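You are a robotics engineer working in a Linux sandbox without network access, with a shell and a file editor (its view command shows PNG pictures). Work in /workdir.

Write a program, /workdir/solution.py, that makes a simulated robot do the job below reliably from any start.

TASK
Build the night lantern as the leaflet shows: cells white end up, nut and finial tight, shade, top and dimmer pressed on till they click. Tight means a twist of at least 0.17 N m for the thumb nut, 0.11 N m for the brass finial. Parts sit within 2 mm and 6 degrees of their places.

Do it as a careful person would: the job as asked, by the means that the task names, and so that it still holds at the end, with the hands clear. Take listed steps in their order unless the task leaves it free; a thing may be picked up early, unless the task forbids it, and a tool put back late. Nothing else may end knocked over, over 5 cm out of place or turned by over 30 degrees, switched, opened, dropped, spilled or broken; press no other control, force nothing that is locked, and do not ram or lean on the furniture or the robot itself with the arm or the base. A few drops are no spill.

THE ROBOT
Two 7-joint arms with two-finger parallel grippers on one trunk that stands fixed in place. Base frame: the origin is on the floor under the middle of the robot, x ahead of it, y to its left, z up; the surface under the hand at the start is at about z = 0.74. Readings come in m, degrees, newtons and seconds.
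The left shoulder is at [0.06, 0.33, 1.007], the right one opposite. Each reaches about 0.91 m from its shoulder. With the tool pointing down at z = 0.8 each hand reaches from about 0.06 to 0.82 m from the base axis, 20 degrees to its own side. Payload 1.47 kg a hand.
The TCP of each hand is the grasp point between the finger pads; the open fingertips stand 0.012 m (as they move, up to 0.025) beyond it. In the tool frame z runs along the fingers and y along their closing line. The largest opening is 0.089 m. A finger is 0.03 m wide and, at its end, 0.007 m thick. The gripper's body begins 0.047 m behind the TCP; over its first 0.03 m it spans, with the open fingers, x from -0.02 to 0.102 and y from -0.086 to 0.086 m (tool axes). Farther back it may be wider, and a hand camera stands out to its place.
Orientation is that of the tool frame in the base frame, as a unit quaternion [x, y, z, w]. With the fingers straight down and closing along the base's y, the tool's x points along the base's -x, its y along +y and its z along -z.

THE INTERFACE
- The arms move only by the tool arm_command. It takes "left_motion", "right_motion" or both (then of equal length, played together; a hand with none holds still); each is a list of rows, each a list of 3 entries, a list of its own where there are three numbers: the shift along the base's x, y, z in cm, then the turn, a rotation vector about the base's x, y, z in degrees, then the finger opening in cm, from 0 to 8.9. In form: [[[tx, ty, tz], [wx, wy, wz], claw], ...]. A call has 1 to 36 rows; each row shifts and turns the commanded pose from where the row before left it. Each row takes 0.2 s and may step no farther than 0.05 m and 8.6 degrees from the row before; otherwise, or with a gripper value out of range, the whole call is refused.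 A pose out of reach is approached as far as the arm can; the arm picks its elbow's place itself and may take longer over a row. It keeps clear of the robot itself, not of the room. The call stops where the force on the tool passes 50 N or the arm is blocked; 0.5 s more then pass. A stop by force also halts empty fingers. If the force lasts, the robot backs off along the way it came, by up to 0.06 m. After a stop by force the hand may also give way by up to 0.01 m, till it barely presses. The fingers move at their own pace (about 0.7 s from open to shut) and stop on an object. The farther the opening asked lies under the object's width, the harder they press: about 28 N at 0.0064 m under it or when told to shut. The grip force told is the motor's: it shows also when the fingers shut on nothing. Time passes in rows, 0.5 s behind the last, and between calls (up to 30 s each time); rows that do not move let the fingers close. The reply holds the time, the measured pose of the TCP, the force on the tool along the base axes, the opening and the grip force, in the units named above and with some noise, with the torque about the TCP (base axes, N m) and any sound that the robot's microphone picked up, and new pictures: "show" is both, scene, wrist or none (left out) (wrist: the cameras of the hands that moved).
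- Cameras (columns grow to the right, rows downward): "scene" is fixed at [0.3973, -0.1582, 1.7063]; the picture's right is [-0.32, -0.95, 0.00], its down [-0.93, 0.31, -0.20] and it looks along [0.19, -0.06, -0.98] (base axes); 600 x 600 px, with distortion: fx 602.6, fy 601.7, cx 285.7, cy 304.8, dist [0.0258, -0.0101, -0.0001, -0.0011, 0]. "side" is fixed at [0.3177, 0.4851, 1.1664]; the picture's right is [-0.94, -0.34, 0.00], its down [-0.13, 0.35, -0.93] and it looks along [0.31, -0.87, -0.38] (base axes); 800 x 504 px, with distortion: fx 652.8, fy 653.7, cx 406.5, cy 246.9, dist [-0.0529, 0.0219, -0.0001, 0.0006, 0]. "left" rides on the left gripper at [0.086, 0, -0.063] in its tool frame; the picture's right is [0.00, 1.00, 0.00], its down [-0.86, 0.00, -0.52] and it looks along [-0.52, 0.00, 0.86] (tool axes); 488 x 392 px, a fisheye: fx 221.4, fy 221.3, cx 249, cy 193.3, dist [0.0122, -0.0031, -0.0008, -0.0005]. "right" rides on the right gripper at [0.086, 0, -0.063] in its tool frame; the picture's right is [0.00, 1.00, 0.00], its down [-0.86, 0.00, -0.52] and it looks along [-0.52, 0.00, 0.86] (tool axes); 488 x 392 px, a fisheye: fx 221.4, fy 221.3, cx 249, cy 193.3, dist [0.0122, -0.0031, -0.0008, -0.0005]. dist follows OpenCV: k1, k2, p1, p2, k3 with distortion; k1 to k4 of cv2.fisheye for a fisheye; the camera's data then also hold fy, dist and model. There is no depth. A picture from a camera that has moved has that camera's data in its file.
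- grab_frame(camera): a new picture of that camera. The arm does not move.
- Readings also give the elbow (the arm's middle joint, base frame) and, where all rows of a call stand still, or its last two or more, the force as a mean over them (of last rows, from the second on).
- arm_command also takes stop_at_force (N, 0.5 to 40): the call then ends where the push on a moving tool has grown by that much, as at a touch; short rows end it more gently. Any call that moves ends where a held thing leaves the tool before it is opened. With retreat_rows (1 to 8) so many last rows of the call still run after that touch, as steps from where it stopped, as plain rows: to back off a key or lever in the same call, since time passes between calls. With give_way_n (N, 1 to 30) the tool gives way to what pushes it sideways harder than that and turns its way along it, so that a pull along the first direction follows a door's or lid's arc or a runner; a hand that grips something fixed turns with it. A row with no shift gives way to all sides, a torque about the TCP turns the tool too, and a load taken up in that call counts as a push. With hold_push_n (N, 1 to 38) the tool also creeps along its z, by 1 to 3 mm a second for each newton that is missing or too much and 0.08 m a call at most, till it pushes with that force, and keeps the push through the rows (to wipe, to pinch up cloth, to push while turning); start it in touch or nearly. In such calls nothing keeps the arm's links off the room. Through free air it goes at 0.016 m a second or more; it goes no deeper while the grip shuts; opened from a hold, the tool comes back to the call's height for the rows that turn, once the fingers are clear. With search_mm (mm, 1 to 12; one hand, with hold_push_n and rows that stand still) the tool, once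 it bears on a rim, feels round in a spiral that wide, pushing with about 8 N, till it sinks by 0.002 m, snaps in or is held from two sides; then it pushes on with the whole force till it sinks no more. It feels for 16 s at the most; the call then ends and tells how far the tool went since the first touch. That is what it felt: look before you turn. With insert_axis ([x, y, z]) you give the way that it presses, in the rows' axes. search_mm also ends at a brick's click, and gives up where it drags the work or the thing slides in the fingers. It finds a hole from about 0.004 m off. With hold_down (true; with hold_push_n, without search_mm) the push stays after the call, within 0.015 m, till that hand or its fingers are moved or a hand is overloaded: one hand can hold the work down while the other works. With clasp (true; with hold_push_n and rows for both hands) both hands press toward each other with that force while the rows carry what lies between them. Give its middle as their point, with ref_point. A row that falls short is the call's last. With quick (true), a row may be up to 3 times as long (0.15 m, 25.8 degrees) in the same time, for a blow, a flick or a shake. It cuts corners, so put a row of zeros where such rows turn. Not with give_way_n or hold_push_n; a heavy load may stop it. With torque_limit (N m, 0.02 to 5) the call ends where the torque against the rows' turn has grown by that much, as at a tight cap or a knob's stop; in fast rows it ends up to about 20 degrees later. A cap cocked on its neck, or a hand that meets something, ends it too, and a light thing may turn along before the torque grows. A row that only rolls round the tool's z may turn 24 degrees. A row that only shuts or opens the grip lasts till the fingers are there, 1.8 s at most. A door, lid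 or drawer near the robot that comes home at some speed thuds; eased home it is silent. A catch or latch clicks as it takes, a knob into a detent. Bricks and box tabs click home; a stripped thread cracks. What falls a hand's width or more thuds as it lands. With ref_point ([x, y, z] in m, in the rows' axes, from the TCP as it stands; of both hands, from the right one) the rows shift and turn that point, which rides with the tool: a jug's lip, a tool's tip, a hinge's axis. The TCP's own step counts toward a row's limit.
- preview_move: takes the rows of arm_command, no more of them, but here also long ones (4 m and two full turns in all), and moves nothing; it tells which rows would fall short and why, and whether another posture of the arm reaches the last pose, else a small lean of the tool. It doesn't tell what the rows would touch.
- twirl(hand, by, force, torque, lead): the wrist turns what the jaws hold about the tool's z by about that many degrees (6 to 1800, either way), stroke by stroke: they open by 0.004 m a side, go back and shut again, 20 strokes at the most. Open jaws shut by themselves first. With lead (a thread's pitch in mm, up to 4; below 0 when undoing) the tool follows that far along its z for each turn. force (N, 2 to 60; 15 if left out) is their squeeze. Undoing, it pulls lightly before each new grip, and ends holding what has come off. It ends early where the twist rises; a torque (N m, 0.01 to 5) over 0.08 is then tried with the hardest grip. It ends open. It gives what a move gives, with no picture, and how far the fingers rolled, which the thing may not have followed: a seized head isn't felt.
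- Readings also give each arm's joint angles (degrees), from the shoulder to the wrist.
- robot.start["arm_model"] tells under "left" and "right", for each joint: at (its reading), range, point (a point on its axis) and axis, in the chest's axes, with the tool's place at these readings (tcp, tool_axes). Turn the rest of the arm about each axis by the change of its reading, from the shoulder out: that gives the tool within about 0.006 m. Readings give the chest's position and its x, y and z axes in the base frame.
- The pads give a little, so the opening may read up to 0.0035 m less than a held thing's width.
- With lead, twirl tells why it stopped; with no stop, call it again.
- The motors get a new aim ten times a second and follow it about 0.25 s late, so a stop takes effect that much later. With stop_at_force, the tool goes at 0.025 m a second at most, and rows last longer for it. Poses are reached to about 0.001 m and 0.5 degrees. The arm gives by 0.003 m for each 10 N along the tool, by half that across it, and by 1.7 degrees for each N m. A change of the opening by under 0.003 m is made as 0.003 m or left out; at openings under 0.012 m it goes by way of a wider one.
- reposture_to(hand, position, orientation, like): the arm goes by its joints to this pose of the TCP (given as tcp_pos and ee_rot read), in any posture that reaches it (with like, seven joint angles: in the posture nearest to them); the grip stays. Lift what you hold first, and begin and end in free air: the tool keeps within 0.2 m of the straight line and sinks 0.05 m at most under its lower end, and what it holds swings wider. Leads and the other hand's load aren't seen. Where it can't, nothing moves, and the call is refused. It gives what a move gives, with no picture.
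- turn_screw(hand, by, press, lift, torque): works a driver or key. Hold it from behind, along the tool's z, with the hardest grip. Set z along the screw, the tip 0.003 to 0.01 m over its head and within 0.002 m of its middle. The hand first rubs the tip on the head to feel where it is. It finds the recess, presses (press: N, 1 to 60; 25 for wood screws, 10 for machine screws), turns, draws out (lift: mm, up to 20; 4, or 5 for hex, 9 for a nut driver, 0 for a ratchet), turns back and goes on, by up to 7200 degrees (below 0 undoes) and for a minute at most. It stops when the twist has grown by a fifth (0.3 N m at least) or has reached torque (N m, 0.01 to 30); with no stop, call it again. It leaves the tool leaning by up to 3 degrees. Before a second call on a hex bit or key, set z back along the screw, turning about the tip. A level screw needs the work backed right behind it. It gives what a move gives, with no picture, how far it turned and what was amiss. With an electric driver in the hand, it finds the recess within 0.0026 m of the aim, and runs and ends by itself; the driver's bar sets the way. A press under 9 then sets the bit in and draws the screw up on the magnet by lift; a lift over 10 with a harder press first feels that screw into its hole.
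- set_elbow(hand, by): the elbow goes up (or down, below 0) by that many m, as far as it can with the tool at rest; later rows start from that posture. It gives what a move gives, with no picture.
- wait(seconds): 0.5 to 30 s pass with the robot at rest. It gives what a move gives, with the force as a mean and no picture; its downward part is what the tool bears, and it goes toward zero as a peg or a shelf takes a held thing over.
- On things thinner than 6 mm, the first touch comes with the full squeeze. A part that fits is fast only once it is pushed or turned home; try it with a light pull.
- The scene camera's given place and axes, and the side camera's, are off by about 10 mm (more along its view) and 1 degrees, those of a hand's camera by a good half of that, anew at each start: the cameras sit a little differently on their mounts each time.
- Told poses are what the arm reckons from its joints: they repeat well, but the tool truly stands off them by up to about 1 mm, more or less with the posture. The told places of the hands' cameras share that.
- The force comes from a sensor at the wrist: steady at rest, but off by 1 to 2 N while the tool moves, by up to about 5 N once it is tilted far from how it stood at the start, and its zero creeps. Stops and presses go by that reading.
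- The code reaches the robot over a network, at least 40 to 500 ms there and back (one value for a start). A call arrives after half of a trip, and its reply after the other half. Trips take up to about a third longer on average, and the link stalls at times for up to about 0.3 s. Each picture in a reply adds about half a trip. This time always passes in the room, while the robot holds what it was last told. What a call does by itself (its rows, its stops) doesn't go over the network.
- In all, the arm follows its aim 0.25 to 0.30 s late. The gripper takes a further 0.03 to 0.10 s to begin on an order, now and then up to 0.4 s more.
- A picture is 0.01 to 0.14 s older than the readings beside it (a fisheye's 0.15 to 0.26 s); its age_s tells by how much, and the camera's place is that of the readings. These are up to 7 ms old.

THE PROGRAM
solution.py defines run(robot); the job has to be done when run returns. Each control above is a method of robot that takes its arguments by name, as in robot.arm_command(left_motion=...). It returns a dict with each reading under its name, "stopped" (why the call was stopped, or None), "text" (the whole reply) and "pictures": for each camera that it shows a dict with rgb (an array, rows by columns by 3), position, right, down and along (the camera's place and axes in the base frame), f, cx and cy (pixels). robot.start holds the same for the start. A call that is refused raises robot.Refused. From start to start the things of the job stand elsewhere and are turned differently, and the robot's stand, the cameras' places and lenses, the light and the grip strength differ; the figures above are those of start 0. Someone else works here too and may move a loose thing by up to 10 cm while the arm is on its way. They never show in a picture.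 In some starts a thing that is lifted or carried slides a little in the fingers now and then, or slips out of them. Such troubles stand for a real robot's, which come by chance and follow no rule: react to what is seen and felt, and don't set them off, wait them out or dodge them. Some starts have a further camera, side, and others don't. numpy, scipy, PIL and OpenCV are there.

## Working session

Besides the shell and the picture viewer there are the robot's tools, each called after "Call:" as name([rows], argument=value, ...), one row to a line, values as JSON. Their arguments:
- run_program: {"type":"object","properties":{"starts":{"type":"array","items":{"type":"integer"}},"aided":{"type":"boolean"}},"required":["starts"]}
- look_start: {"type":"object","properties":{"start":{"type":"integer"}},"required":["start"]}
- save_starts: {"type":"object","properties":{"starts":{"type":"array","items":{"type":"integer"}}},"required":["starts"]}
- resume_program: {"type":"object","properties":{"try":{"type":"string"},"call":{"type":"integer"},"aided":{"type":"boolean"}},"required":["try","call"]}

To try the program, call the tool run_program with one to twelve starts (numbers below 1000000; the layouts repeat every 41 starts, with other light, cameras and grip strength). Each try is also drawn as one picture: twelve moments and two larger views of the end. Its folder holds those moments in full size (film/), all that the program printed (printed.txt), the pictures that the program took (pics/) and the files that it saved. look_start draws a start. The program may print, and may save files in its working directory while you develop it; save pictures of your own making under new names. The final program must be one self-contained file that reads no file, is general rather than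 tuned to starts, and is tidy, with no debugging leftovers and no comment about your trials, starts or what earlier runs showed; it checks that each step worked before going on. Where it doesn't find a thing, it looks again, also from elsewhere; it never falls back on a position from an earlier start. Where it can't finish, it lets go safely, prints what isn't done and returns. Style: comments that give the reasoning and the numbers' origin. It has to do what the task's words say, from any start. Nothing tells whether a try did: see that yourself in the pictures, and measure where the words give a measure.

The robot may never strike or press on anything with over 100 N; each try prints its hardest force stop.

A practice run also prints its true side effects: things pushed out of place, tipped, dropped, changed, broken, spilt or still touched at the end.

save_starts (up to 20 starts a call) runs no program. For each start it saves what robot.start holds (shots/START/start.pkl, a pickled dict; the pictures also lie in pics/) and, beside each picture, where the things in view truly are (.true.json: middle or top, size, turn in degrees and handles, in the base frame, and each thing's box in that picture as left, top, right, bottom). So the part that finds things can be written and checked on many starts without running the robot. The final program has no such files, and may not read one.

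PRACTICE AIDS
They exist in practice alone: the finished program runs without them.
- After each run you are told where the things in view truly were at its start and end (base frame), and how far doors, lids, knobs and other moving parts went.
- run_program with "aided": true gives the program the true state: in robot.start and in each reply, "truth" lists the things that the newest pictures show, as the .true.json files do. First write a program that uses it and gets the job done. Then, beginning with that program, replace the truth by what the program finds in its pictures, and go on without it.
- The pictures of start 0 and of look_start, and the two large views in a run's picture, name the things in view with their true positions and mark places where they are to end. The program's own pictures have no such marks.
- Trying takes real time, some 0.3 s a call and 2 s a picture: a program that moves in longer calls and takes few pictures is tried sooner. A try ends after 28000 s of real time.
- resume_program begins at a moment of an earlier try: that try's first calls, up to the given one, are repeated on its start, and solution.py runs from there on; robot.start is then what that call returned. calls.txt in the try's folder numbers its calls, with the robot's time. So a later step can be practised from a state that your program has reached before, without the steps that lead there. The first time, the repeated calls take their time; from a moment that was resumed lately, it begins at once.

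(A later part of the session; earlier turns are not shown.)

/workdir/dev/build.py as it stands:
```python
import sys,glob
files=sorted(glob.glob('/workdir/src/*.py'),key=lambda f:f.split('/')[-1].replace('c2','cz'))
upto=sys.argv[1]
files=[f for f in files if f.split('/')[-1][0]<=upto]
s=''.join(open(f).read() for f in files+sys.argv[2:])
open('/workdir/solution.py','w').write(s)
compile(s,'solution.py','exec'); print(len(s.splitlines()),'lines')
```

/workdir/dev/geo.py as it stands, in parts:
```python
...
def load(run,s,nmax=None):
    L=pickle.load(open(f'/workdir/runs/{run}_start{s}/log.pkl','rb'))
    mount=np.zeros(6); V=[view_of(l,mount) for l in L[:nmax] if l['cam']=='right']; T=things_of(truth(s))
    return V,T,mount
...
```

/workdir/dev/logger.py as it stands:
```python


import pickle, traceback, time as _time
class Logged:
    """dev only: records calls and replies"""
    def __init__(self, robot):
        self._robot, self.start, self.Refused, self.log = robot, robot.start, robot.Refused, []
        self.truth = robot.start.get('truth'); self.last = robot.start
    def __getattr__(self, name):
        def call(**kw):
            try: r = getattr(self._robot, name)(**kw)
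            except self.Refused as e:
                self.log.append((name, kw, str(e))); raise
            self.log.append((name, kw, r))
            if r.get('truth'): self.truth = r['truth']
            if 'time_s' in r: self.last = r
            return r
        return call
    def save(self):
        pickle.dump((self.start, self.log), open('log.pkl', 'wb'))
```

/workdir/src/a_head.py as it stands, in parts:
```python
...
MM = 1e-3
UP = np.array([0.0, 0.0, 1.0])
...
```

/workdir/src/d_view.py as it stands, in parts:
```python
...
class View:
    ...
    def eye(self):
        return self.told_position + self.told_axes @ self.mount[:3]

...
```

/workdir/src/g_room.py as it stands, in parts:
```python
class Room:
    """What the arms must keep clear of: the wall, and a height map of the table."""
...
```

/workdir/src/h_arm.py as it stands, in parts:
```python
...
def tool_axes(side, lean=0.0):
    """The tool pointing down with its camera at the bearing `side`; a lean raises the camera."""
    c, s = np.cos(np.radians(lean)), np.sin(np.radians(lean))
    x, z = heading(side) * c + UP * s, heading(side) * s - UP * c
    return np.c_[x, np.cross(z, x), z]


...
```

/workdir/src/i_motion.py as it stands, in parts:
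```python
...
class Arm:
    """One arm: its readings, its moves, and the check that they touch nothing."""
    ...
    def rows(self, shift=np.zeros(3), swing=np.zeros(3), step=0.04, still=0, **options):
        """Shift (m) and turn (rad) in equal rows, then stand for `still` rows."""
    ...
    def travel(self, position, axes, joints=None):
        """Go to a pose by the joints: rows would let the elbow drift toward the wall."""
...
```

```bash
cd /workdir; sed -e 's/"right joints allow[^"]*",\? \?//' -e 's/the force on the tool changed by as much as was asked; the commanded pose now lies on the row.s line, as far along as the tool got/TOUCH/g' runs/008_start19/printed.txt; sed -n 1,60p runs/008_start19/calls.txt | awk '{printf "%s:%s:%s ",$1,$2,substr($4,1,3)}'
```

```text
rms 0.2967337687213536 [-7.16  0.87  2.33 -5.24  1.51  0.96]
rms 0.3044058613007905 [-7.16  0.86  2.4  -5.08  1.4   0.76]
foot [ 554.27 -144.68  740.  ]
foot [ 554.25 -144.69  740.02] -98.13055991039029
  single [-0.09  0.09  0.16]
  single [0.11 0.04 0.17]
  single [ 0.03 -0.04  0.16]
  single [-0.01 -0.08  0.01]
cell call 23
   look (np.float64(-101.72907066179316), 300, 0.012) [-0.12 -0.02  0.  ] 0.31621724367141724
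    grip 33 t 50.7 part [-113.43   96.2    -0.02] F [ 0.2  0.1 -0.1] M [-0.03, 0.02, 0.0] w 14.4 27.9 None []
   in hand xy [-0.99 -0.77  0.  ] 0.3272314667701721
   in hand xyz [-2.08 -0.57  1.33] 0.2564973533153534
   load [-8.72 -0.23 58.93] [ 0.01  0.   -1.  ]
   foot seen [ 0.35 -0.01  0.7 ] 0.39004337787628174
    hover 43 t 61.7 part [11.43 -1.11 37.96] F [ 0.2  0.1 -0.1] M [-0.02, 0.02, 0.01] w 14.4 27.8 None []
   in hand xy [0.98 0.78 0.  ] 0.2964905798435211
    down 44 t 63.2 part [11.34 -0.89 34.16] F [-0.3  0.2 -0.4] M [0.0, 0.02, 0.0] w 14.4 28.2 stopped in row 5 (right hand): TOUCH ["stopped in row 5 (right hand): TOUCH"]
    search 45 t 71.3 part [ 8.59 -2.5  16.05] F [-1.7 -0.3  1. ] M [-0.03, 0.14, 0.01] w 14.4 27.7 stopped in row 10 (right hand): it sank and bears again, or is held from two sides; the commanded pose is now the measured one ['the right tool went since the first touch: [-0.0037, -0.0014, 0.0]', 'stopped in row 10 (right hand): it sank and bears again, or is held from two sides; the commanded pose is now the measured one']
    push6 46 t 73.1 part [10.02 -2.21 15.72] F [-1.2 -0.7  4.9] M [-0.06, 0.12, 0.01] w 14.4 28.3 None []
    open 48 t 75.4 part [10.03 -2.09 15.82] F [ 0.   0.  -0.1] M [-0.02, 0.0, 0.0] w 22.4 0.1 None []
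   truth [('lantern foot', [0.553, -0.145, 0.783], [0.74, 0.827], 0, -98.0), ('green cell', [0.565, -0.147, 0.781], [0.756, 0.806], 0, -138.0)]
cell call 50
   look (np.float64(-118.72514229821289), 15, 0.012) [-0.23 -0.49  0.  ] 0.3502426743507385
    grip 60 t 88.2 part [-24.38 147.82  -0.02] F [-0.2  0.  -0.2] M [0.0, -0.03, 0.0] w 14.4 19.0 None []
   in hand xy [-0.26  0.53 -0.  ] 0.3105122148990631
   in hand xyz [-0.67  0.59  0.38] 0.30678728222846985
   load [-7.04 -0.22 58.91] [-0.  0. -1.]
   foot seen [-1.01 -0.46  0.22] 0.3176121413707733
    hover 70 t 100.2 part [-4.85 11.37 38.37] F [-0.2  0.2 -0.4] M [-0.04, -0.04, 0.01] w 14.4 18.8 None []
   in hand xy [-0.98  0.38  0.  ] 0.33220383524894714
    down 71 t 103.6 part [-4.72 10.51 15.99] F [-0.8 -0.5  0.4] M [-0.06, 0.02, 0.0] w 14.4 19.1 stopped in row 13 (right hand): TOUCH ["stopped in row 13 (right hand): TOUCH"]
    push6 72 t 105.4 part [-4.72 10.57 15.98] F [-3.2 -0.7  6.1] M [-0.13, 0.12, -0.02] w 14.4 19.0 None []
    open 74 t 107.6 part [-4.75 10.77 16.07] F [ 0.1  0.3 -0.1] M [-0.07, 0.02, 0.01] w 22.4 0.1 None []
   truth [('lantern foot', [0.553, -0.145, 0.783], [0.74, 0.827], 0, -98.0), ('green cell', [0.565, -0.147, 0.781], [0.756, 0.806], 0, -138.0), ('green cell', [0.549, -0.134, 0.781], [0.756, 0.806], 0, 11.0)]
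cell call 76
   look (np.float64(-119.57700253703436), 105, 0.012) [ 0.36 -0.05  0.  ] 0.3952280580997467
    grip 86 t 120.3 part [105.17 -71.57  -0.02] F [-0.1  0.  -0.3] M [-0.02, -0.01, 0.01] w 14.4 17.4 None []
   in hand xy [-0.64  0.65 -0.  ] 0.3080427944660187
   in hand xyz [-0.94  0.69  0.27] 0.30930420756340027
   load [-7.86  0.2  58.01] [-0.  0. -1.]
   foot seen [-0.93 -0.66 -0.19] 0.33245784044265747
    hover 96 t 134.8 part [-6.97 -9.69 38.17] F [ 0.1  0.2 -0.3] M [-0.04, 0.01, 0.01] w 14.4 17.1 None []
   in hand xy [-0.17 -0.34  0.  ] 0.2709806263446808
    down 97 t 136.3 part [-6.67 -9.69 35.27] F [-0.1  0.1 -0.1] M [-0.01, 0.01, 0.0] w 14.4 16.4 stopped in row 4 (right hand): TOUCH ["stopped in row 4 (right hand): TOUCH"]
    search 98 t 139.3 part [-7.76 -9.17 15.65] F [-0.3  0.5  0.8] M [-0.02, 0.01, 0.0] w 14.4 16.6 stopped in row 10 (right hand): it sank and bears again, or is held from two sides; the commanded pose is now the measured one ['the right tool went since the first touch: [-0.0008, -0.0004, -0.019]', 'stopped in row 10 (right hand): it sank and bears again, or is held from two sides; the commanded pose is now the measured one']
    push6 99 t 141.1 part [-7.66 -9.07 15.55] F [-2.6  0.3  6.1] M [-0.01, 0.06, 0.02] w 14.4 16.8 None []
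    open 101 t 143.4 part [-7.76 -8.97 15.65] F [ 0.1  0.  -0.2] M [-0.01, 0.01, 0.01] w 22.4 0.1 None []
   truth [('lantern foot', [0.553, -0.145, 0.783], [0.74, 0.827], 0, -98.0), ('green cell', [0.565, -0.147, 0.781], [0.756, 0.806], 0, -138.0), ('green cell', [0.549, -0.134, 0.781], [0.756, 0.806], 0, 11.0), ('green cell', [0.546, -0.155, 0.781], [0.756, 0.806], 0, 70.0)]
barrel call 103
   look (np.float64(-118.63313484811862), 255, 0.012) [ 0.4 -0.3  0. ] 0.40354201197624207
    grip 112 t 155.7 part [-171.32  112.7    -0.02] F [0.  0.1 0.2] M [-0.04, 0.02, 0.01] w 53.2 27.3 None []
   in hand xy [-0.33  0.48  0.  ] 0.39140740036964417
   in hand xyz [-0.55  0.49  0.21] 0.39447155594825745
   load [-0.26  0.2  54.7 ] [ 0. -0. -1.]
   foot seen [-0.56 -0.57  0.31] 0.35130372643470764
    hover 122 t 168.2 part [ 0.11  1.05 70.98] F [ 0.1  0.1 -0.4] M [-0.02, 0.01, 0.0] w 53.2 27.3 None []
   in hand xy [0.56 0.23 0.  ] 0.3441911041736603
    down 123 t 173.0 part [ 0.21  0.85 35.28] F [ 0.   0.1 -0.4] M [-0.03, 0.0, -0.01] w 53.2 27.3 stopped in row 21 (right hand): TOUCH ["stopped in row 21 (right hand): TOUCH"]
    search 124 t 176.6 part [-1.35 -0.28 16.39] F [ 0.1 -0.1  0.3] M [-0.01, 0.03, 0.0] w 53.2 26.9 stopped in row 10 (right hand): it sank and bears again, or is held from two sides; the commanded pose is now the measured one ['the right tool went since the first touch: [-0.0029, -0.0014, -0.0184]', 'stopped in row 10 (right hand): it sank and bears again, or is held from two sides; the commanded pose is now the measured one']
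    push6 125 t 178.4 part [-1.06 -0.28 16.29] F [-2.4 -0.2  5.6] M [0.03, 0.04, 0.02] w 53.2 27.3 None []
    open 127 t 180.7 part [-1.05 -0.28 16.39] F [ 0.2 -0.1 -0.2] M [0.02, 0.03, 0.01] w 61.2 0.1 None []
   truth [('lantern foot', [0.553, -0.145, 0.783], [0.74, 0.827], 0, -98.0), ('battery barrel', [0.553, -0.145, 0.782], [0.756, 0.808], 0, 37.0)]
dimmer call 129
   look (np.float64(-119.59147031118407), 345, 0.012) [ 0.56  0.84 -0.  ] 0.20148338377475739
    grip 139 t 193.7 part [ -52.3  -193.81   -0.02] F [ 0.3  0.2 -0.4] M [-0.04, 0.04, 0.0] w 16.8 27.9 None []
   in hand xy [-0.34  0.22  0.  ] 0.23369641602039337
   in hand xyz [-2.07  0.56  1.89] 0.180879145860672
   load [ 4.65  0.   30.01] [ 0.   -0.01 -1.  ]
   foot seen [-0.66 -0.87  0.32] 0.3339915871620178
    hover 149 t 204.3 part [-43.66   6.29  25.43] F [ 0.3  0.1 -0.2] M [-0.04, 0.04, 0.0] w 16.8 27.9 None []
   in hand xy [ 0.28 -0.76 -0.  ] 0.03167605400085449
    down 150 t 206.2 part [-43.86   5.28  17.83] F [0.2 0.1 0.4] M [-0.03, 0.01, 0.0] w 16.8 28.4 stopped in row 6 (right hand): TOUCH ["stopped in row 6 (right hand): TOUCH"]
    push6 151 t 208.0 part [-43.5    5.73  17.64] F [-1.9  0.   4.4] M [-0.05, 0.02, 0.0] w 16.8 27.5 None []
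    push12 152 t 209.8 part [-43.5    5.78  17.54] F [-5.1 -0.7 10.9] M [-0.04, 0.06, 0.0] w 16.8 27.9 None []
    push20 153 t 211.6 part [-42.94   5.62  15.15] F [-6.4 -1.7 18.2] M [-0.11, 0.1, 0.02] w 16.8 28.0 None ['heard: snap']
    push30 154 t 213.4 part [-42.11   5.53  11.37] F [-11.2  -1.6  30. ] M [-0.06, 0.11, 0.03] w 16.4 27.8 None []
    open 156 t 215.7 part [-41.25   5.03  11.48] F [ 0.   0.1 -0.3] M [-0.03, 0.0, 0.0] w 24.4 0.0 None []
   truth [('lantern foot', [0.553, -0.145, 0.783], [0.74, 0.827], 0, -99.0), ('dimmer cap', [0.51, -0.139, 0.764], [0.756, 0.771], 0, 155.0)]
collar call 158
   look (np.float64(-119.03118140749432), 15, 0.012) [-0.29 -0.7  -0.  ] 0.37120890617370605
    grip 168 t 229.2 part [ 52.22 158.02  -0.02] F [ 0.1  0.2 -0.1] M [-0.05, 0.02, 0.0] w 59.6 26.9 None []
   in hand xy [-0.65 -0.02  0.  ] 0.395284503698349
   in hand xyz [-0.24 -0.03 -0.4 ] 0.39742398262023926
   load [-1.13  0.22 25.5 ] [-0.    0.01 -1.  ]
   foot seen [-0.7  -0.3   0.42] 0.32706570625305176
    hover 178 t 241.0 part [-0.29 -0.01 71.18] F [ 0.2  0.1 -0.6] M [-0.02, 0.02, 0.0] w 59.6 27.3 None []
   in hand xy [-0.18 -0.45  0.  ] 0.3724054992198944
    down 179 t 243.2 part [-0.49 -0.01 59.48] F [ 0.2 -0.1  0.1] M [-0.04, 0.01, 0.02] w 59.6 27.1 stopped in row 8 (right hand): TOUCH ["stopped in row 8 (right hand): TOUCH"]
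    open 181 t 245.1 part [-0.39 -0.01 59.48] F [0.1 0.2 0. ] M [-0.04, 0.01, 0.02] w 68.4 0.1 None []
   truth [('lantern foot', [0.553, -0.145, 0.783], [0.74, 0.827], 0, -99.0), ('brass collar', [0.554, -0.145, 0.806], [0.793, 0.819], 11, -128.0)]
plate call 183
no grasp
1:2.5:rep 2:4.0:rep 3:4.8:arm 4:6.3:rep 5:7.1:arm 6:9.4:rep 7:10.2:arm 8:11.8:rep 9:12.6:arm 10:14.6:rep 11:15.4:arm 12:17.1:rep 13:17.9:arm 14:19.8:rep 15:20.6:arm 16:23.4:rep 17:24.2:arm 18:26.9:rep 19:27.7:arm 20:30.4:rep 21:31.2:arm 22:33.8:rep 23:34.6:arm 24:39.1:arm 25:42.2:rep 26:43.5:rep 27:44.3:arm 28:45.2:arm 29:46.2:arm 30:47.2:arm 31:48.2:arm 32:49.2:arm 33:50.7:arm 34:52.0:arm 35:52.8:arm 36:55.0:rep 37:55.8:arm 38:56.9:arm 39:57.9:arm 40:58.9:arm 41:59.9:arm 42:60.9:arm 43:61.7:arm 44:63.2:arm 45:71.3:arm 46:73.1:arm 47:73.9:arm 48:75.4:arm 49:76.4:arm 50:77.2:arm 51:78.4:arm 52:79.9:rep 53:81.3:rep 54:82.2:arm 55:83.0:arm 56:84.0:arm 57:85.0:arm 58:86.0:arm 59:87.0:arm 60:88.2:arm 
```

View /workdir/runs/008_start19/film.png

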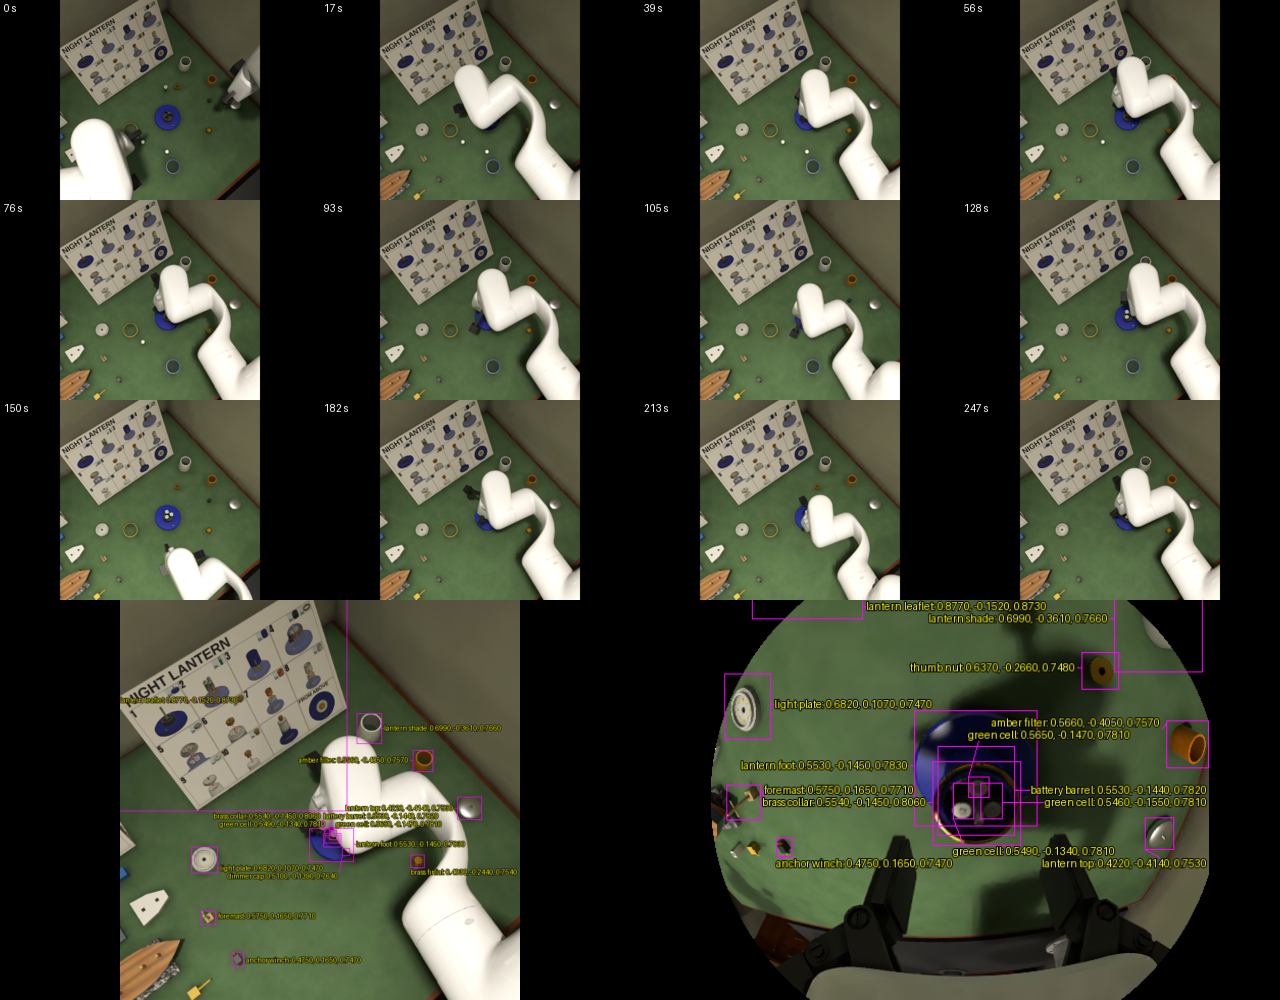

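```bash
cd /workdir; cat > dev/showlog.py <<'EOF'
import pickle,sys,numpy as np
from scipy.spatial.transform import Rotation as Rot
np.set_printoptions(precision=2,suppress=True,linewidth=220,sign=' ')
st,log=pickle.load(open(f'/workdir/runs/{sys.argv[1]}/log.pkl','rb'))
a,b=int(sys.argv[2]),int(sys.argv[3]); h=sys.argv[4] if len(sys.argv)>4 else 'right'
prev=st
for i,(n,kw,r) in enumerate(log,1):
    if isinstance(r,str) or 'time_s' not in r:
        if a<=i<=b: print(i,n,r if isinstance(r,str) else '')
        continue
    if a<=i<=b:
        p=np.array(r[h+'_tcp_pos'])*1e3; d=p-np.array(prev[h+'_tcp_pos'])*1e3
        dr=(Rot.from_quat(r[h+'_ee_rot'])*Rot.from_quat(prev[h+'_ee_rot']).inv()).as_rotvec(degrees=True)
        if n=='arm_command' and h+'_motion' in kw:
            m=kw[h+'_motion']; s=np.sum([x[0] for x in m],0)*10.; w=np.sum([x[1] for x in m],0)*1.
            print(i,'rows',len(m),'ask',s,w,'got',d,dr,'at',p,np.array(r[h+'_contact_force']),{k:v for k,v in kw.items() if 'motion' not in k} or '',(r['stopped'] or '')[:20])
        elif n=='reposture_to': print(i,n,'err',p-np.array(kw['position'])*1e3,'at',p,r[h+'_joint angles'])
        else: print(i,n,kw,'got',d,dr,'at',p)
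    prev=r
EOF
python3 dev/showlog.py 008_start19 24 72;python3 dev/showlog.py 008_start19 115 125
```

```text
24 rows 1 ask [ 0.  0.  0.] [ 0.  0.  0.] got [ 0.  0.  0.] [ 0.  0.  0.] at [ 554.2 -144.9  874.6] [ 0.1  0.2 -0.2]  
25 reposture_to err [-0.33  0.02 -0.21] at [493.4 -73.  877. ] [-80.8, -48.0, 97.0, 113.4, 51.9, 69.5, 38.4]
26 reposture_to err [-0.14  0.15 -0.1 ] at [430.8 -31.  840.1] [-68.8, -49.6, 97.5, 121.2, 56.4, 65.1, 60.4]
27 rows 1 ask [ 0.  0.  0.] [ 0.  0.  0.] got [ 0.4  0.1  0.2] [-0.   -0.    0.26] at [431.2 -30.9 840.3] [ 0.2  0.1 -0.1] {'show': 'wrist'} 
28 rows 1 ask [ 13.12 -23.65 -19.13] [-0.1   0.06 -0.25] got [ 12.5 -23.7 -19.3] [-0.28  0.43 -0.51] at [443.7 -54.6 821. ] [ 0.1 -0.2 -0.7]  
29 rows 2 ask [  0.62   0.05 -22.03] [ 0.18 -0.37  0.26] got [  1.2  -0.5 -22.3] [ 0.28 -0.43 -0.  ] at [444.9 -55.1 798.7] [ 0.  -0.1  0. ]  
30 rows 2 ask [-0.58  0.55  0.27] [-0.1   0.06  0.26] got [-1.   0.6  1.1] [-0.   -0.    0.41] at [443.9 -54.5 799.8] [ 0.2  0.  -0.2]  
31 rows 2 ask [ 0.42 -0.05 -0.83] [-0.1   0.06 -0.16] got [ 0.2  0.  -1. ] [-0.  -0.   0.1] at [444.1 -54.5 798.8] [ 0.1  0.  -0.2]  
32 rows 2 ask [ 0.22 -0.05  0.17] [-0.1   0.06 -0.25] got [ 0.4 -0.1  0.2] [-0.23 -0.4  -0.51] at [444.5 -54.6 799. ] [ 0.2  0.  -0.2]  
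33 rows 1 ask [ 0.  0.  0.] [ 0.  0.  0.] got [ 0.4  0.2  0. ] [-0.4   0.23 -0.  ] at [444.9 -54.4 799. ] [ 0.2  0.1 -0.1]  
34 rows 3 ask [  0.    0.   81.2] [ 0.  0.  0.] got [-0.8 -1.  81. ] [ 0.47  0.12  0.  ] at [444.1 -55.4 880. ] [ 0.   0.1 -0.2]  
35 rows 1 ask [ 0.  0.  0.] [ 0.  0.  0.] got [ 0.3  0.1 -0.3] [ 0.  0.  0.] at [444.4 -55.3 879.7] [ 0.1  0.  -0.4] {'show': 'wrist'} 
36 reposture_to err [-0.33  0.47 -0.24] at [ 574.5 -147.4  910.7] [-100.5, -47.5, 100.6, 100.9, 48.7, 74.9, -3.4]
37 rows 1 ask [ 0.  0.  0.] [ 0.  0.  0.] got [ 0.1 -0.2  0.1] [ 0.    0.   -0.11] at [ 574.6 -147.6  910.8] [ 0.   0.2 -0.5] {'show': 'wrist'} 
38 rows 2 ask [  0.23  -0.27 -69.86] [ 0.    0.    0.13] got [  0.5  -1.2 -69.9] [ 0.  0.  0.] at [ 575.1 -148.8  840.9] [ 0.3  0.1 -0.4]  
39 rows 2 ask [-0.27  0.93 -3.96] [ 0.    0.    0.13] got [-0.8  1.4 -3.9] [ 0.    0.    0.47] at [ 574.3 -147.4  837. ] [ 0.   0.2 -0.4]  
40 rows 2 ask [ 0.53 -0.47 -0.06] [ 0.    0.   -0.33] got [ 0.9 -0.5  0.1] [ 0.    0.   -0.47] at [ 575.2 -147.9  837.1] [ 0.1  0.3 -0.4]  
41 rows 2 ask [-0.37  0.03 -0.16] [ 0.    0.    0.13] got [-0.1 -0.1  0. ] [ 0.  0.  0.] at [ 575.1 -148.   837.1] [ 0.1  0.2 -0.5]  
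42 rows 2 ask [-0.27  0.13 -0.16] [ 0.    0.    0.13] got [-0.9  0.8 -0.2] [ 0.    0.    0.47] at [ 574.2 -147.2  836.9] [ 0.   0.  -0.5]  
43 rows 1 ask [ 0.  0.  0.] [ 0.  0.  0.] got [ 0.1  0.   0. ] [ 0.    0.    0.11] at [ 574.3 -147.2  836.9] [ 0.2  0.1 -0.1] {'show': 'wrist'} 
44 rows 13 ask [  0.   0. -25.] [ 0.  0.  0.] got [-0.1  0.2 -3.8] [ 0.    0.   -0.11] at [ 574.2 -147.   833.1] [-0.3  0.2 -0.4] {'stop_at_force': 5} stopped in row 5 (ri
45 rows 10 ask [ 0.  0.  0.] [ 0.  0.  0.] got [ -3.6  -2.  -18. ] [ 0.4  -0.83  0.11] at [ 570.6 -149.   815.1] [-1.7 -0.3  1. ] {'hold_push_n': 8, 'search_mm': 4} stopped in row 10 (r
46 rows 6 ask [ 0.  0.  0.] [ 0.  0.  0.] got [ 1.2  0.3 -0.3] [-0.02 -0.23 -0.  ] at [ 571.8 -148.7  814.8] [-1.2 -0.7  4.9] {'hold_push_n': 6} 
47 rows 1 ask [ 0.  0.  0.] [ 0.  0.  0.] got [ 0.  0.  0.] [ 0.  0.  0.] at [ 571.8 -148.7  814.8] [-1.1 -0.6  4.9] {'show': 'wrist'} 
48 rows 1 ask [ 0.  0.  0.] [ 0.  0.  0.] got [ 0.   0.   0.1] [ 0.11 -0.01  0.  ] at [ 571.8 -148.7  814.9] [ 0.   0.  -0.1]  
49 rows 2 ask [  0.    0.   62.1] [ 0.  0.  0.] got [-1.  -0.2 58.6] [ 0.  0.  0.] at [ 570.8 -148.9  873.5] [ 0.2  0.3 -0.1]  
50 rows 1 ask [ 0.  0.  0.] [ 0.  0.  0.] got [ 0.1  0.1  0. ] [ 0.  0.  0.] at [ 570.9 -148.8  873.5] [ 0.1  0.  -0.1] {'show': 'wrist'} 
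51 rows 1 ask [ 0.  0.  0.] [ 0.  0.  0.] got [ 0.  -0.1  0. ] [ 0.  0.  0.] at [ 570.9 -148.9  873.5] [ 0.   0.  -0.2]  
52 reposture_to err [-0.44  0.65 -0.08] at [538.5 -60.9 876.1] [-92.2, -49.5, 104.3, 102.5, 51.0, 71.0, -35.1]
53 reposture_to err [-0.38  0.36 -0.  ] at [510.4  -1.2 840.2] [-88.4, -52.9, 108.2, 101.7, 54.4, 68.5, -12.0]
54 rows 1 ask [ 0.  0.  0.] [ 0.  0.  0.] got [ 0.3 -0.2  0.3] [ 0.13 -0.1   0.  ] at [510.7  -1.4 840.5] [-0.1  0.2 -0.2] {'show': 'wrist'} 
55 rows 1 ask [ 25.93   6.33 -19.33] [ 0.    0.   -0.06] got [ 25.9   6.6 -19.8] [-0.14  0.21  0.11] at [ 536.6    5.2  820.7] [-0.1  0.1 -0.1]  
56 rows 2 ask [  0.03  -0.27 -21.73] [ 0.14 -0.21 -0.17] got [  0.3  -0.8 -21.1] [ 0.17 -0.44 -0.7 ] at [ 536.9    4.4  799.6] [ 0.2  0.   0.1]  
57 rows 2 ask [-0.27  0.53 -0.63] [-0.03  0.23  0.52] got [-0.4  0.2 -0.3] [-0.   -0.    0.47] at [ 536.5    4.6  799.3] [ 0.   0.2 -0.2]  
58 rows 2 ask [ 0.13  0.33 -0.33] [-0.03  0.23  0.05] got [-0.2  1.3 -1. ] [ 0.39  0.51  0.57] at [ 536.3    5.9  798.3] [ 0.   0.2  0.3]  
59 rows 2 ask [ 0.33 -0.97  0.67] [-0.42 -0.29 -0.51] got [ 0.4 -1.5  0.6] [-0.67 -0.2  -0.45] at [ 536.7    4.4  798.9] [-0.1 -0.1 -0.2]  
60 rows 1 ask [ 0.  0.  0.] [ 0.  0.  0.] got [ 0.  0.  0.] [ 0.  0.  0.] at [ 536.7    4.4  798.9] [-0.2  0.  -0.2]  
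61 rows 3 ask [  0.    0.   81.3] [ 0.  0.  0.] got [-0.2 -0.7 81.3] [-0.02  0.11 -0.  ] at [ 536.5    3.7  880.2] [ 0.  -0.1 -0.4]  
62 rows 1 ask [ 0.  0.  0.] [ 0.  0.  0.] got [ 0.3  0.5  0.2] [ 0.02 -0.11  0.  ] at [ 536.8    4.2  880.4] [-0.1 -0.1 -0.2] {'show': 'wrist'} 
63 reposture_to err [-0.13 -0.35 -0.03] at [ 547.2 -127.2  910.9] [-93.3, -45.3, 98.5, 105.7, 47.5, 72.9, -120.6]
64 rows 1 ask [ 0.  0.  0.] [ 0.  0.  0.] got [ 0.1  0.1  0. ] [ 0.  0.  0.] at [ 547.3 -127.1  910.9] [-0.1  0.1 -0.2] {'show': 'wrist'} 
65 rows 2 ask [  0.03   0.25 -69.97] [-0.09  0.06  0.11] got [ -0.4   0.4 -69.9] [-0.09  0.06  0.  ] at [ 546.9 -126.7  841. ] [ 0.1  0.1 -0.2]  
66 rows 2 ask [ 0.43 -0.15 -4.07] [ 0.    0.    0.11] got [ 1.5 -0.1 -4.3] [ 0.  0.  0.] at [ 548.4 -126.8  836.7] [ 0.2  0.1 -0.3]  
67 rows 2 ask [-1.07 -0.05  0.23] [ 0.    0.    0.11] got [-1.5  0.  -0.1] [ 0.    0.    0.51] at [ 546.9 -126.8  836.6] [-0.2  0.  -0.2]  
68 rows 2 ask [ 0.43 -0.05  0.33] [ 0.   0.  -0.4] got [ 0.1  0.1  0.8] [ 0.    0.   -0.51] at [ 547.  -126.7  837.4] [ 0.   0.1 -0.3]  
69 rows 2 ask [ 0.33 -0.15 -0.47] [ 0.    0.    0.11] got [ 0.   0.  -0.1] [ 0.  0.  0.] at [ 547.  -126.7  837.3] [-0.1  0.1 -0.4]  
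70 rows 1 ask [ 0.  0.  0.] [ 0.  0.  0.] got [ 0.  0.  0.] [ 0.  0.  0.] at [ 547.  -126.7  837.3] [-0.2  0.2 -0.4] {'show': 'wrist'} 
71 rows 13 ask [  0.   0. -25.] [ 0.  0.  0.] got [  0.1  -0.7 -22.4] [-0.16 -0.03 -0.  ] at [ 547.1 -127.4  814.9] [-0.8 -0.5  0.4] {'stop_at_force': 5} stopped in row 13 (r
72 rows 6 ask [ 0.  0.  0.] [ 0.  0.  0.] got [ 0.1  0.   0. ] [ 0.06  0.09 -0.  ] at [ 547.2 -127.4  814.9] [-3.2 -0.7  6.1] {'hold_push_n': 6} 
115 reposture_to err [ 0.17  0.42 -0.52] at [ 554.6 -144.   906.2] [-95.3, -46.3, 98.6, 105.9, 48.2, 72.8, -31.3]
116 rows 1 ask [ 0.  0.  0.] [ 0.  0.  0.] got [ 0.  -0.3  0.1] [ 0.  0.  0.] at [ 554.6 -144.3  906.3] [ 0.   0.1 -0.5] {'show': 'wrist'} 
117 rows 1 ask [ -0.17  -0.12 -36.58] [ 0.09  0.13 -0.04] got [ -0.3  -0.3 -35.9] [ 0.3   0.29 -0.11] at [ 554.3 -144.6  870.4] [ 0.   0.1 -0.8]  
118 rows 2 ask [ 0.13  0.18 -4.68] [-0.21 -0.15  0.08] got [-0.4  0.5 -5.6] [-0.39 -0.42  0.11] at [ 553.9 -144.1  864.8] [ 0.1  0.2 -0.3]  
119 rows 2 ask [ 0.53 -0.32  0.92] [ 0.19  0.27 -0.04] got [ 0.8 -0.8  1. ] [ 0.39  0.42  0.  ] at [ 554.7 -144.9  865.8] [ 0.2  0.2 -0.3]  
120 rows 2 ask [-0.27  0.48 -0.08] [-0.21 -0.15 -0.04] got [ 0.  -0.1 -0.1] [ 0.  0.  0.] at [ 554.7 -145.   865.7] [ 0.1 -0.1 -0.4]  
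121 rows 2 ask [-0.27  0.58  0.02] [-0.21 -0.15 -0.04] got [-0.4  1.6 -0.1] [-0.28 -0.4  -0.  ] at [ 554.3 -143.4  865.6] [ 0.   0.3 -0.4]  
122 rows 1 ask [ 0.  0.  0.] [ 0.  0.  0.] got [ 0.   0.1  0.1] [ 0.  0.  0.] at [ 554.3 -143.3  865.7] [ 0.1  0.1 -0.4] {'show': 'wrist'} 
123 rows 30 ask [  0.   0. -59.] [ 0.  0.  0.] got [  0.1  -0.2 -35.7] [ 0.  0.  0.] at [ 554.4 -143.5  830. ] [ 0.   0.1 -0.4] {'stop_at_force': 5} stopped in row 21 (r
124 rows 10 ask [ 0.  0.  0.] [ 0.  0.  0.] got [ -2.   -1.1 -18.9] [-0.03 -0.47  0.  ] at [ 552.4 -144.6  811.1] [ 0.1 -0.1  0.3] {'hold_push_n': 8, 'search_mm': 4} stopped in row 10 (r
125 rows 6 ask [ 0.  0.  0.] [ 0.  0.  0.] got [ 0.3 -0.1 -0.1] [ 0.11  0.02  0.  ] at [ 552.7 -144.7  811. ] [-2.4 -0.2  5.6] {'hold_push_n': 6} 
```

```bash
cd /workdir; python3 - <<'EOF'
import pickle,numpy as np
st,log=pickle.load(open('runs/008_start19/log.pkl','rb'))
for i in list(range(26,45))+list(range(55,61))+list(range(64,71))+list(range(116,123)):
    r=log[i-1][2]; print(i,r['right_joint angles'],r['right_tcp_pos'],r['right_ee_rot'],r['right_elbow'])
EOF
```

```text
26 [-68.8, -49.6, 97.5, 121.2, 56.4, 65.1, 60.4] [0.4308, -0.031, 0.8401] [0.866, -0.5, 0.0, -0.001] [0.0259, -0.099, 1.192]
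27 [-68.9, -49.5, 97.5, 121.1, 56.3, 65.1, 60.3] [0.4312, -0.0309, 0.8403] [0.867, -0.498, 0.0, -0.001] [0.027, -0.0991, 1.1921]
28 [-73.0, -50.1, 100.2, 122.2, 57.8, 63.2, 56.7] [0.4437, -0.0546, 0.821] [0.865, -0.502, -0.002, 0.003] [0.042, -0.0942, 1.188]
29 [-74.8, -51.3, 103.5, 122.8, 60.8, 60.5, 55.2] [0.4449, -0.0551, 0.7987] [0.865, -0.502, 0.0, -0.001] [0.047, -0.089, 1.1809]
30 [-74.5, -51.1, 103.3, 122.9, 60.6, 60.5, 54.9] [0.4439, -0.0545, 0.7998] [0.867, -0.499, 0.0, -0.001] [0.046, -0.0891, 1.1822]
31 [-74.6, -51.2, 103.5, 122.9, 60.7, 60.4, 54.8] [0.4441, -0.0545, 0.7988] [0.867, -0.498, 0.0, -0.001] [0.0471, -0.089, 1.181]
32 [-74.3, -51.5, 103.3, 123.0, 60.7, 60.2, 55.5] [0.4445, -0.0546, 0.799] [0.865, -0.502, 0.004, -0.001] [0.045, -0.088, 1.1799]
33 [-74.5, -51.6, 103.4, 122.6, 60.3, 60.7, 55.8] [0.4449, -0.0544, 0.799] [0.865, -0.502, 0.004, 0.003] [0.0459, -0.088, 1.179]
34 [-68.7, -46.8, 91.8, 120.2, 51.4, 68.6, 59.6] [0.4441, -0.0554, 0.88] [0.865, -0.502, 0.001, 0.0] [0.031, -0.1111, 1.2061]
35 [-68.8, -46.8, 91.9, 120.1, 51.4, 68.6, 59.6] [0.4444, -0.0553, 0.8797] [0.865, -0.502, 0.001, 0.0] [0.031, -0.1111, 1.2061]
36 [-100.5, -47.5, 100.6, 100.9, 48.7, 74.9, -3.4] [0.5745, -0.1474, 0.9107] [0.997, -0.071, 0.0, 0.0] [0.151, -0.1211, 1.1981]
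37 [-100.5, -47.6, 100.6, 100.9, 48.7, 74.9, -3.3] [0.5746, -0.1476, 0.9108] [0.997, -0.072, 0.0, 0.0] [0.1509, -0.1199, 1.1979]
38 [-102.8, -51.9, 107.0, 104.8, 54.5, 67.7, -6.2] [0.5751, -0.1488, 0.8409] [0.997, -0.072, 0.0, 0.0] [0.1622, -0.1071, 1.176]
39 [-102.8, -52.0, 107.4, 105.0, 54.7, 67.3, -6.7] [0.5743, -0.1474, 0.837] [0.998, -0.068, 0.0, 0.0] [0.162, -0.1061, 1.1749]
40 [-103.0, -52.1, 107.4, 104.8, 54.8, 67.4, -6.3] [0.5752, -0.1479, 0.8371] [0.997, -0.072, 0.0, 0.0] [0.163, -0.1059, 1.174]
41 [-103.0, -52.1, 107.4, 104.8, 54.8, 67.4, -6.3] [0.5751, -0.148, 0.8371] [0.997, -0.072, 0.0, 0.0] [0.163, -0.1059, 1.174]
42 [-102.8, -52.0, 107.4, 105.0, 54.7, 67.3, -6.7] [0.5742, -0.1472, 0.8369] [0.998, -0.068, 0.0, 0.0] [0.1619, -0.106, 1.175]
43 [-102.8, -52.0, 107.4, 105.0, 54.7, 67.3, -6.7] [0.5743, -0.1472, 0.8369] [0.998, -0.067, 0.0, 0.0] [0.1619, -0.106, 1.175]
44 [-103.0, -52.3, 107.8, 105.1, 55.0, 66.9, -6.8] [0.5742, -0.147, 0.8331] [0.998, -0.068, 0.0, 0.0] [0.1629, -0.106, 1.174]
55 [-94.9, -56.6, 112.0, 95.4, 56.0, 68.8, -12.1] [0.5366, 0.0052, 0.8207] [0.991, 0.132, -0.002, 0.001] [0.13, -0.0801, 1.1519]
56 [-95.3, -58.1, 113.6, 96.4, 58.0, 66.5, -12.6] [0.5369, 0.0044, 0.7996] [0.992, 0.126, 0.002, 0.0] [0.132, -0.0761, 1.1439]
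57 [-95.3, -58.1, 113.7, 96.4, 58.0, 66.4, -13.0] [0.5365, 0.0046, 0.7993] [0.991, 0.13, 0.002, 0.0] [0.132, -0.0761, 1.1439]
58 [-95.7, -57.9, 114.0, 96.1, 58.1, 66.7, -13.6] [0.5363, 0.0059, 0.7983] [0.991, 0.135, -0.002, -0.004] [0.1331, -0.076, 1.1441]
59 [-95.6, -58.3, 113.8, 95.8, 57.6, 67.0, -12.7] [0.5367, 0.0044, 0.7989] [0.991, 0.131, -0.001, 0.002] [0.133, -0.0758, 1.1431]
60 [-95.6, -58.3, 113.8, 95.8, 57.6, 66.9, -12.7] [0.5367, 0.0044, 0.7989] [0.991, 0.131, -0.001, 0.002] [0.133, -0.0758, 1.1431]
64 [-93.3, -45.4, 98.6, 105.7, 47.5, 72.9, -120.6] [0.5473, -0.1271, 0.9109] [0.561, 0.828, 0.001, 0.0] [0.1241, -0.1187, 1.2068]
65 [-96.4, -49.1, 106.1, 109.5, 53.0, 65.4, -123.3] [0.5469, -0.1267, 0.841] [0.561, 0.828, 0.0, 0.0] [0.1359, -0.1062, 1.188]
66 [-97.0, -49.5, 106.7, 109.3, 53.4, 65.1, -123.5] [0.5484, -0.1268, 0.8367] [0.561, 0.828, 0.0, 0.0] [0.138, -0.105, 1.1859]
67 [-96.7, -49.3, 106.6, 109.7, 53.3, 64.9, -124.0] [0.5469, -0.1268, 0.8366] [0.557, 0.83, 0.0, 0.0] [0.1368, -0.105, 1.1869]
68 [-96.6, -49.3, 106.5, 109.6, 53.3, 65.1, -123.5] [0.547, -0.1267, 0.8374] [0.561, 0.828, 0.0, 0.0] [0.1368, -0.105, 1.1869]
69 [-96.6, -49.3, 106.5, 109.6, 53.3, 65.1, -123.5] [0.547, -0.1267, 0.8373] [0.561, 0.828, 0.0, 0.0] [0.1368, -0.105, 1.1869]
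70 [-96.6, -49.3, 106.5, 109.6, 53.3, 65.1, -123.5] [0.547, -0.1267, 0.8373] [0.561, 0.828, 0.0, 0.0] [0.1368, -0.105, 1.1869]
116 [-95.3, -46.3, 98.5, 105.9, 48.2, 72.8, -31.2] [0.5546, -0.1443, 0.9063] [0.985, 0.174, 0.001, 0.001] [0.1319, -0.1181, 1.204]
117 [-97.1, -48.1, 102.3, 107.9, 51.2, 69.3, -32.8] [0.5543, -0.1446, 0.8704] [0.985, 0.173, -0.001, -0.002] [0.1388, -0.112, 1.1941]
118 [-96.7, -48.5, 102.7, 108.6, 51.7, 68.2, -32.9] [0.5539, -0.1441, 0.8648] [0.985, 0.174, 0.002, 0.002] [0.138, -0.11, 1.1921]
119 [-97.4, -48.4, 102.9, 108.1, 51.6, 68.8, -33.0] [0.5547, -0.1449, 0.8658] [0.985, 0.174, -0.001, -0.002] [0.14, -0.1119, 1.193]
120 [-97.4, -48.4, 102.9, 108.1, 51.6, 68.8, -33.0] [0.5547, -0.145, 0.8657] [0.985, 0.174, -0.001, -0.002] [0.14, -0.1119, 1.193]
121 [-96.8, -48.6, 102.7, 108.3, 51.6, 68.4, -32.8] [0.5543, -0.1434, 0.8656] [0.985, 0.174, 0.002, 0.001] [0.138, -0.11, 1.1919]
122 [-96.8, -48.5, 102.7, 108.3, 51.6, 68.4, -32.8] [0.5543, -0.1433, 0.8657] [0.985, 0.174, 0.002, 0.001] [0.138, -0.11, 1.1919]
```

```bash
cd /workdir; cat > dev/x2.py <<'EOF'

np.set_printoptions(precision=2,suppress=True,linewidth=200)
def run(robot):
    robot=Logged(robot)
    room=Room(); arm=Arm(robot,'right',room); left=Arm(robot,'left',room); arm.other,left.other=left,arm; room.wall=-0.5
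    left.travel(np.array([0.33,0.42,1.08]),tool_axes(270))
    arm.travel(np.array([0.55,-0.15,0.9]),tool_axes(20)); arm.rows()
    for ax in np.eye(3):
        for s in [1]*16+[-1]*8: arm.rows(ax*0.15*MM*s)
    for ax in np.eye(3)[[0,2]]:
        for s in [1]*14+[-1]*8: arm.rows(swing=ax*np.radians(0.08)*s)
    p=np.array([0.55,-0.15,0.9])
    for k in range(12):
        arm.call('reposture_to',hand='right',position=(p+[0.15*MM*k,0,0]).tolist(),orientation=Rotation.from_matrix(tool_axes(20)).as_quat().tolist(),like=arm.joints.tolist())
        arm.call('wait',seconds=0.5)
    for k in range(4):
        for s in [-1]*4+[1]*4: arm.rows(UP*0.008*s,step=0.002,**({'stop_at_force':5} if k%2 else {}))
    robot.save()
EOF
python3 dev/build.py i dev/logger.py dev/x2.py
```

```text
805 lines
```

Call:
run_program(starts=[19], aided=true)

```text
start 19: the program ran to its end; ended at 169 s after 175 calls; force stops 0; side effects: none; picture: runs/009_start19/film.png
truly, at the start (base frame, m): lantern foot middle [0.554, -0.145, 0.783], turned -98.0 degrees; green cell middle [0.441, -0.049, 0.765], turned 170.0 degrees; green cell middle [0.529, 0.003, 0.765], turned -86.0 degrees; green cell middle [0.659, -0.216, 0.765], turned -57.0 degrees; battery barrel middle [0.382, -0.032, 0.766], turned -88.0 degrees; brass collar middle [0.606, 0.014, 0.746], turned -103.0 degrees; light plate middle [0.682, 0.107, 0.747], turned -112.0 degrees; amber filter middle [0.566, -0.405, 0.757], turned 97.0 degrees; thumb nut middle [0.637, -0.266, 0.748], turned 149.0 degrees; lantern shade middle [0.699, -0.361, 0.766], turned -178.0 degrees; lantern top middle [0.422, -0.414, 0.753], turned 128.0 degrees; brass finial middle [0.403, -0.244, 0.754], turned 107.0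 degrees; dimmer cap middle [0.501, -0.339, 0.747], turned 158.0 degrees; foremast middle [0.575, 0.165, 0.771], turned -90.0 degrees; anchor winch middle [0.475, 0.165, 0.747], turned -90.0 degrees; deck crane middle [0.475, 0.25, 0.755], turned -90.0 degrees
truly, at the end (base frame, m): lantern foot middle [0.554, -0.145, 0.783], turned -98.0 degrees; green cell middle [0.441, -0.049, 0.765], turned 170.0 degrees; green cell middle [0.529, 0.003, 0.765], turned -86.0 degrees; green cell middle [0.659, -0.216, 0.765], turned -57.0 degrees; battery barrel middle [0.382, -0.032, 0.766], turned -88.0 degrees; brass collar middle [0.606, 0.014, 0.746], turned -103.0 degrees; light plate middle [0.682, 0.107, 0.747], turned -112.0 degrees; amber filter middle [0.566, -0.405, 0.757], turned 97.0 degrees; thumb nut middle [0.637, -0.266, 0.748], turned 149.0 degrees; lantern shade middle [0.699, -0.361, 0.766], turned -178.0 degrees; lantern top middle [0.422, -0.414, 0.753], turned 128.0 degrees; brass finial middle [0.403, -0.244, 0.754], turned 107.0 degrees; dimmer cap middle [0.501, -0.339, 0.747], turned 158.0 degrees; lantern leaflet middle [0.877, -0.152, 0.873], turned -91.0 degrees; foremast middle [0.575, 0.165, 0.771], turned -90.0 degrees; anchor winch middle [0.475, 0.165, 0.747], turned -90.0 degrees
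```

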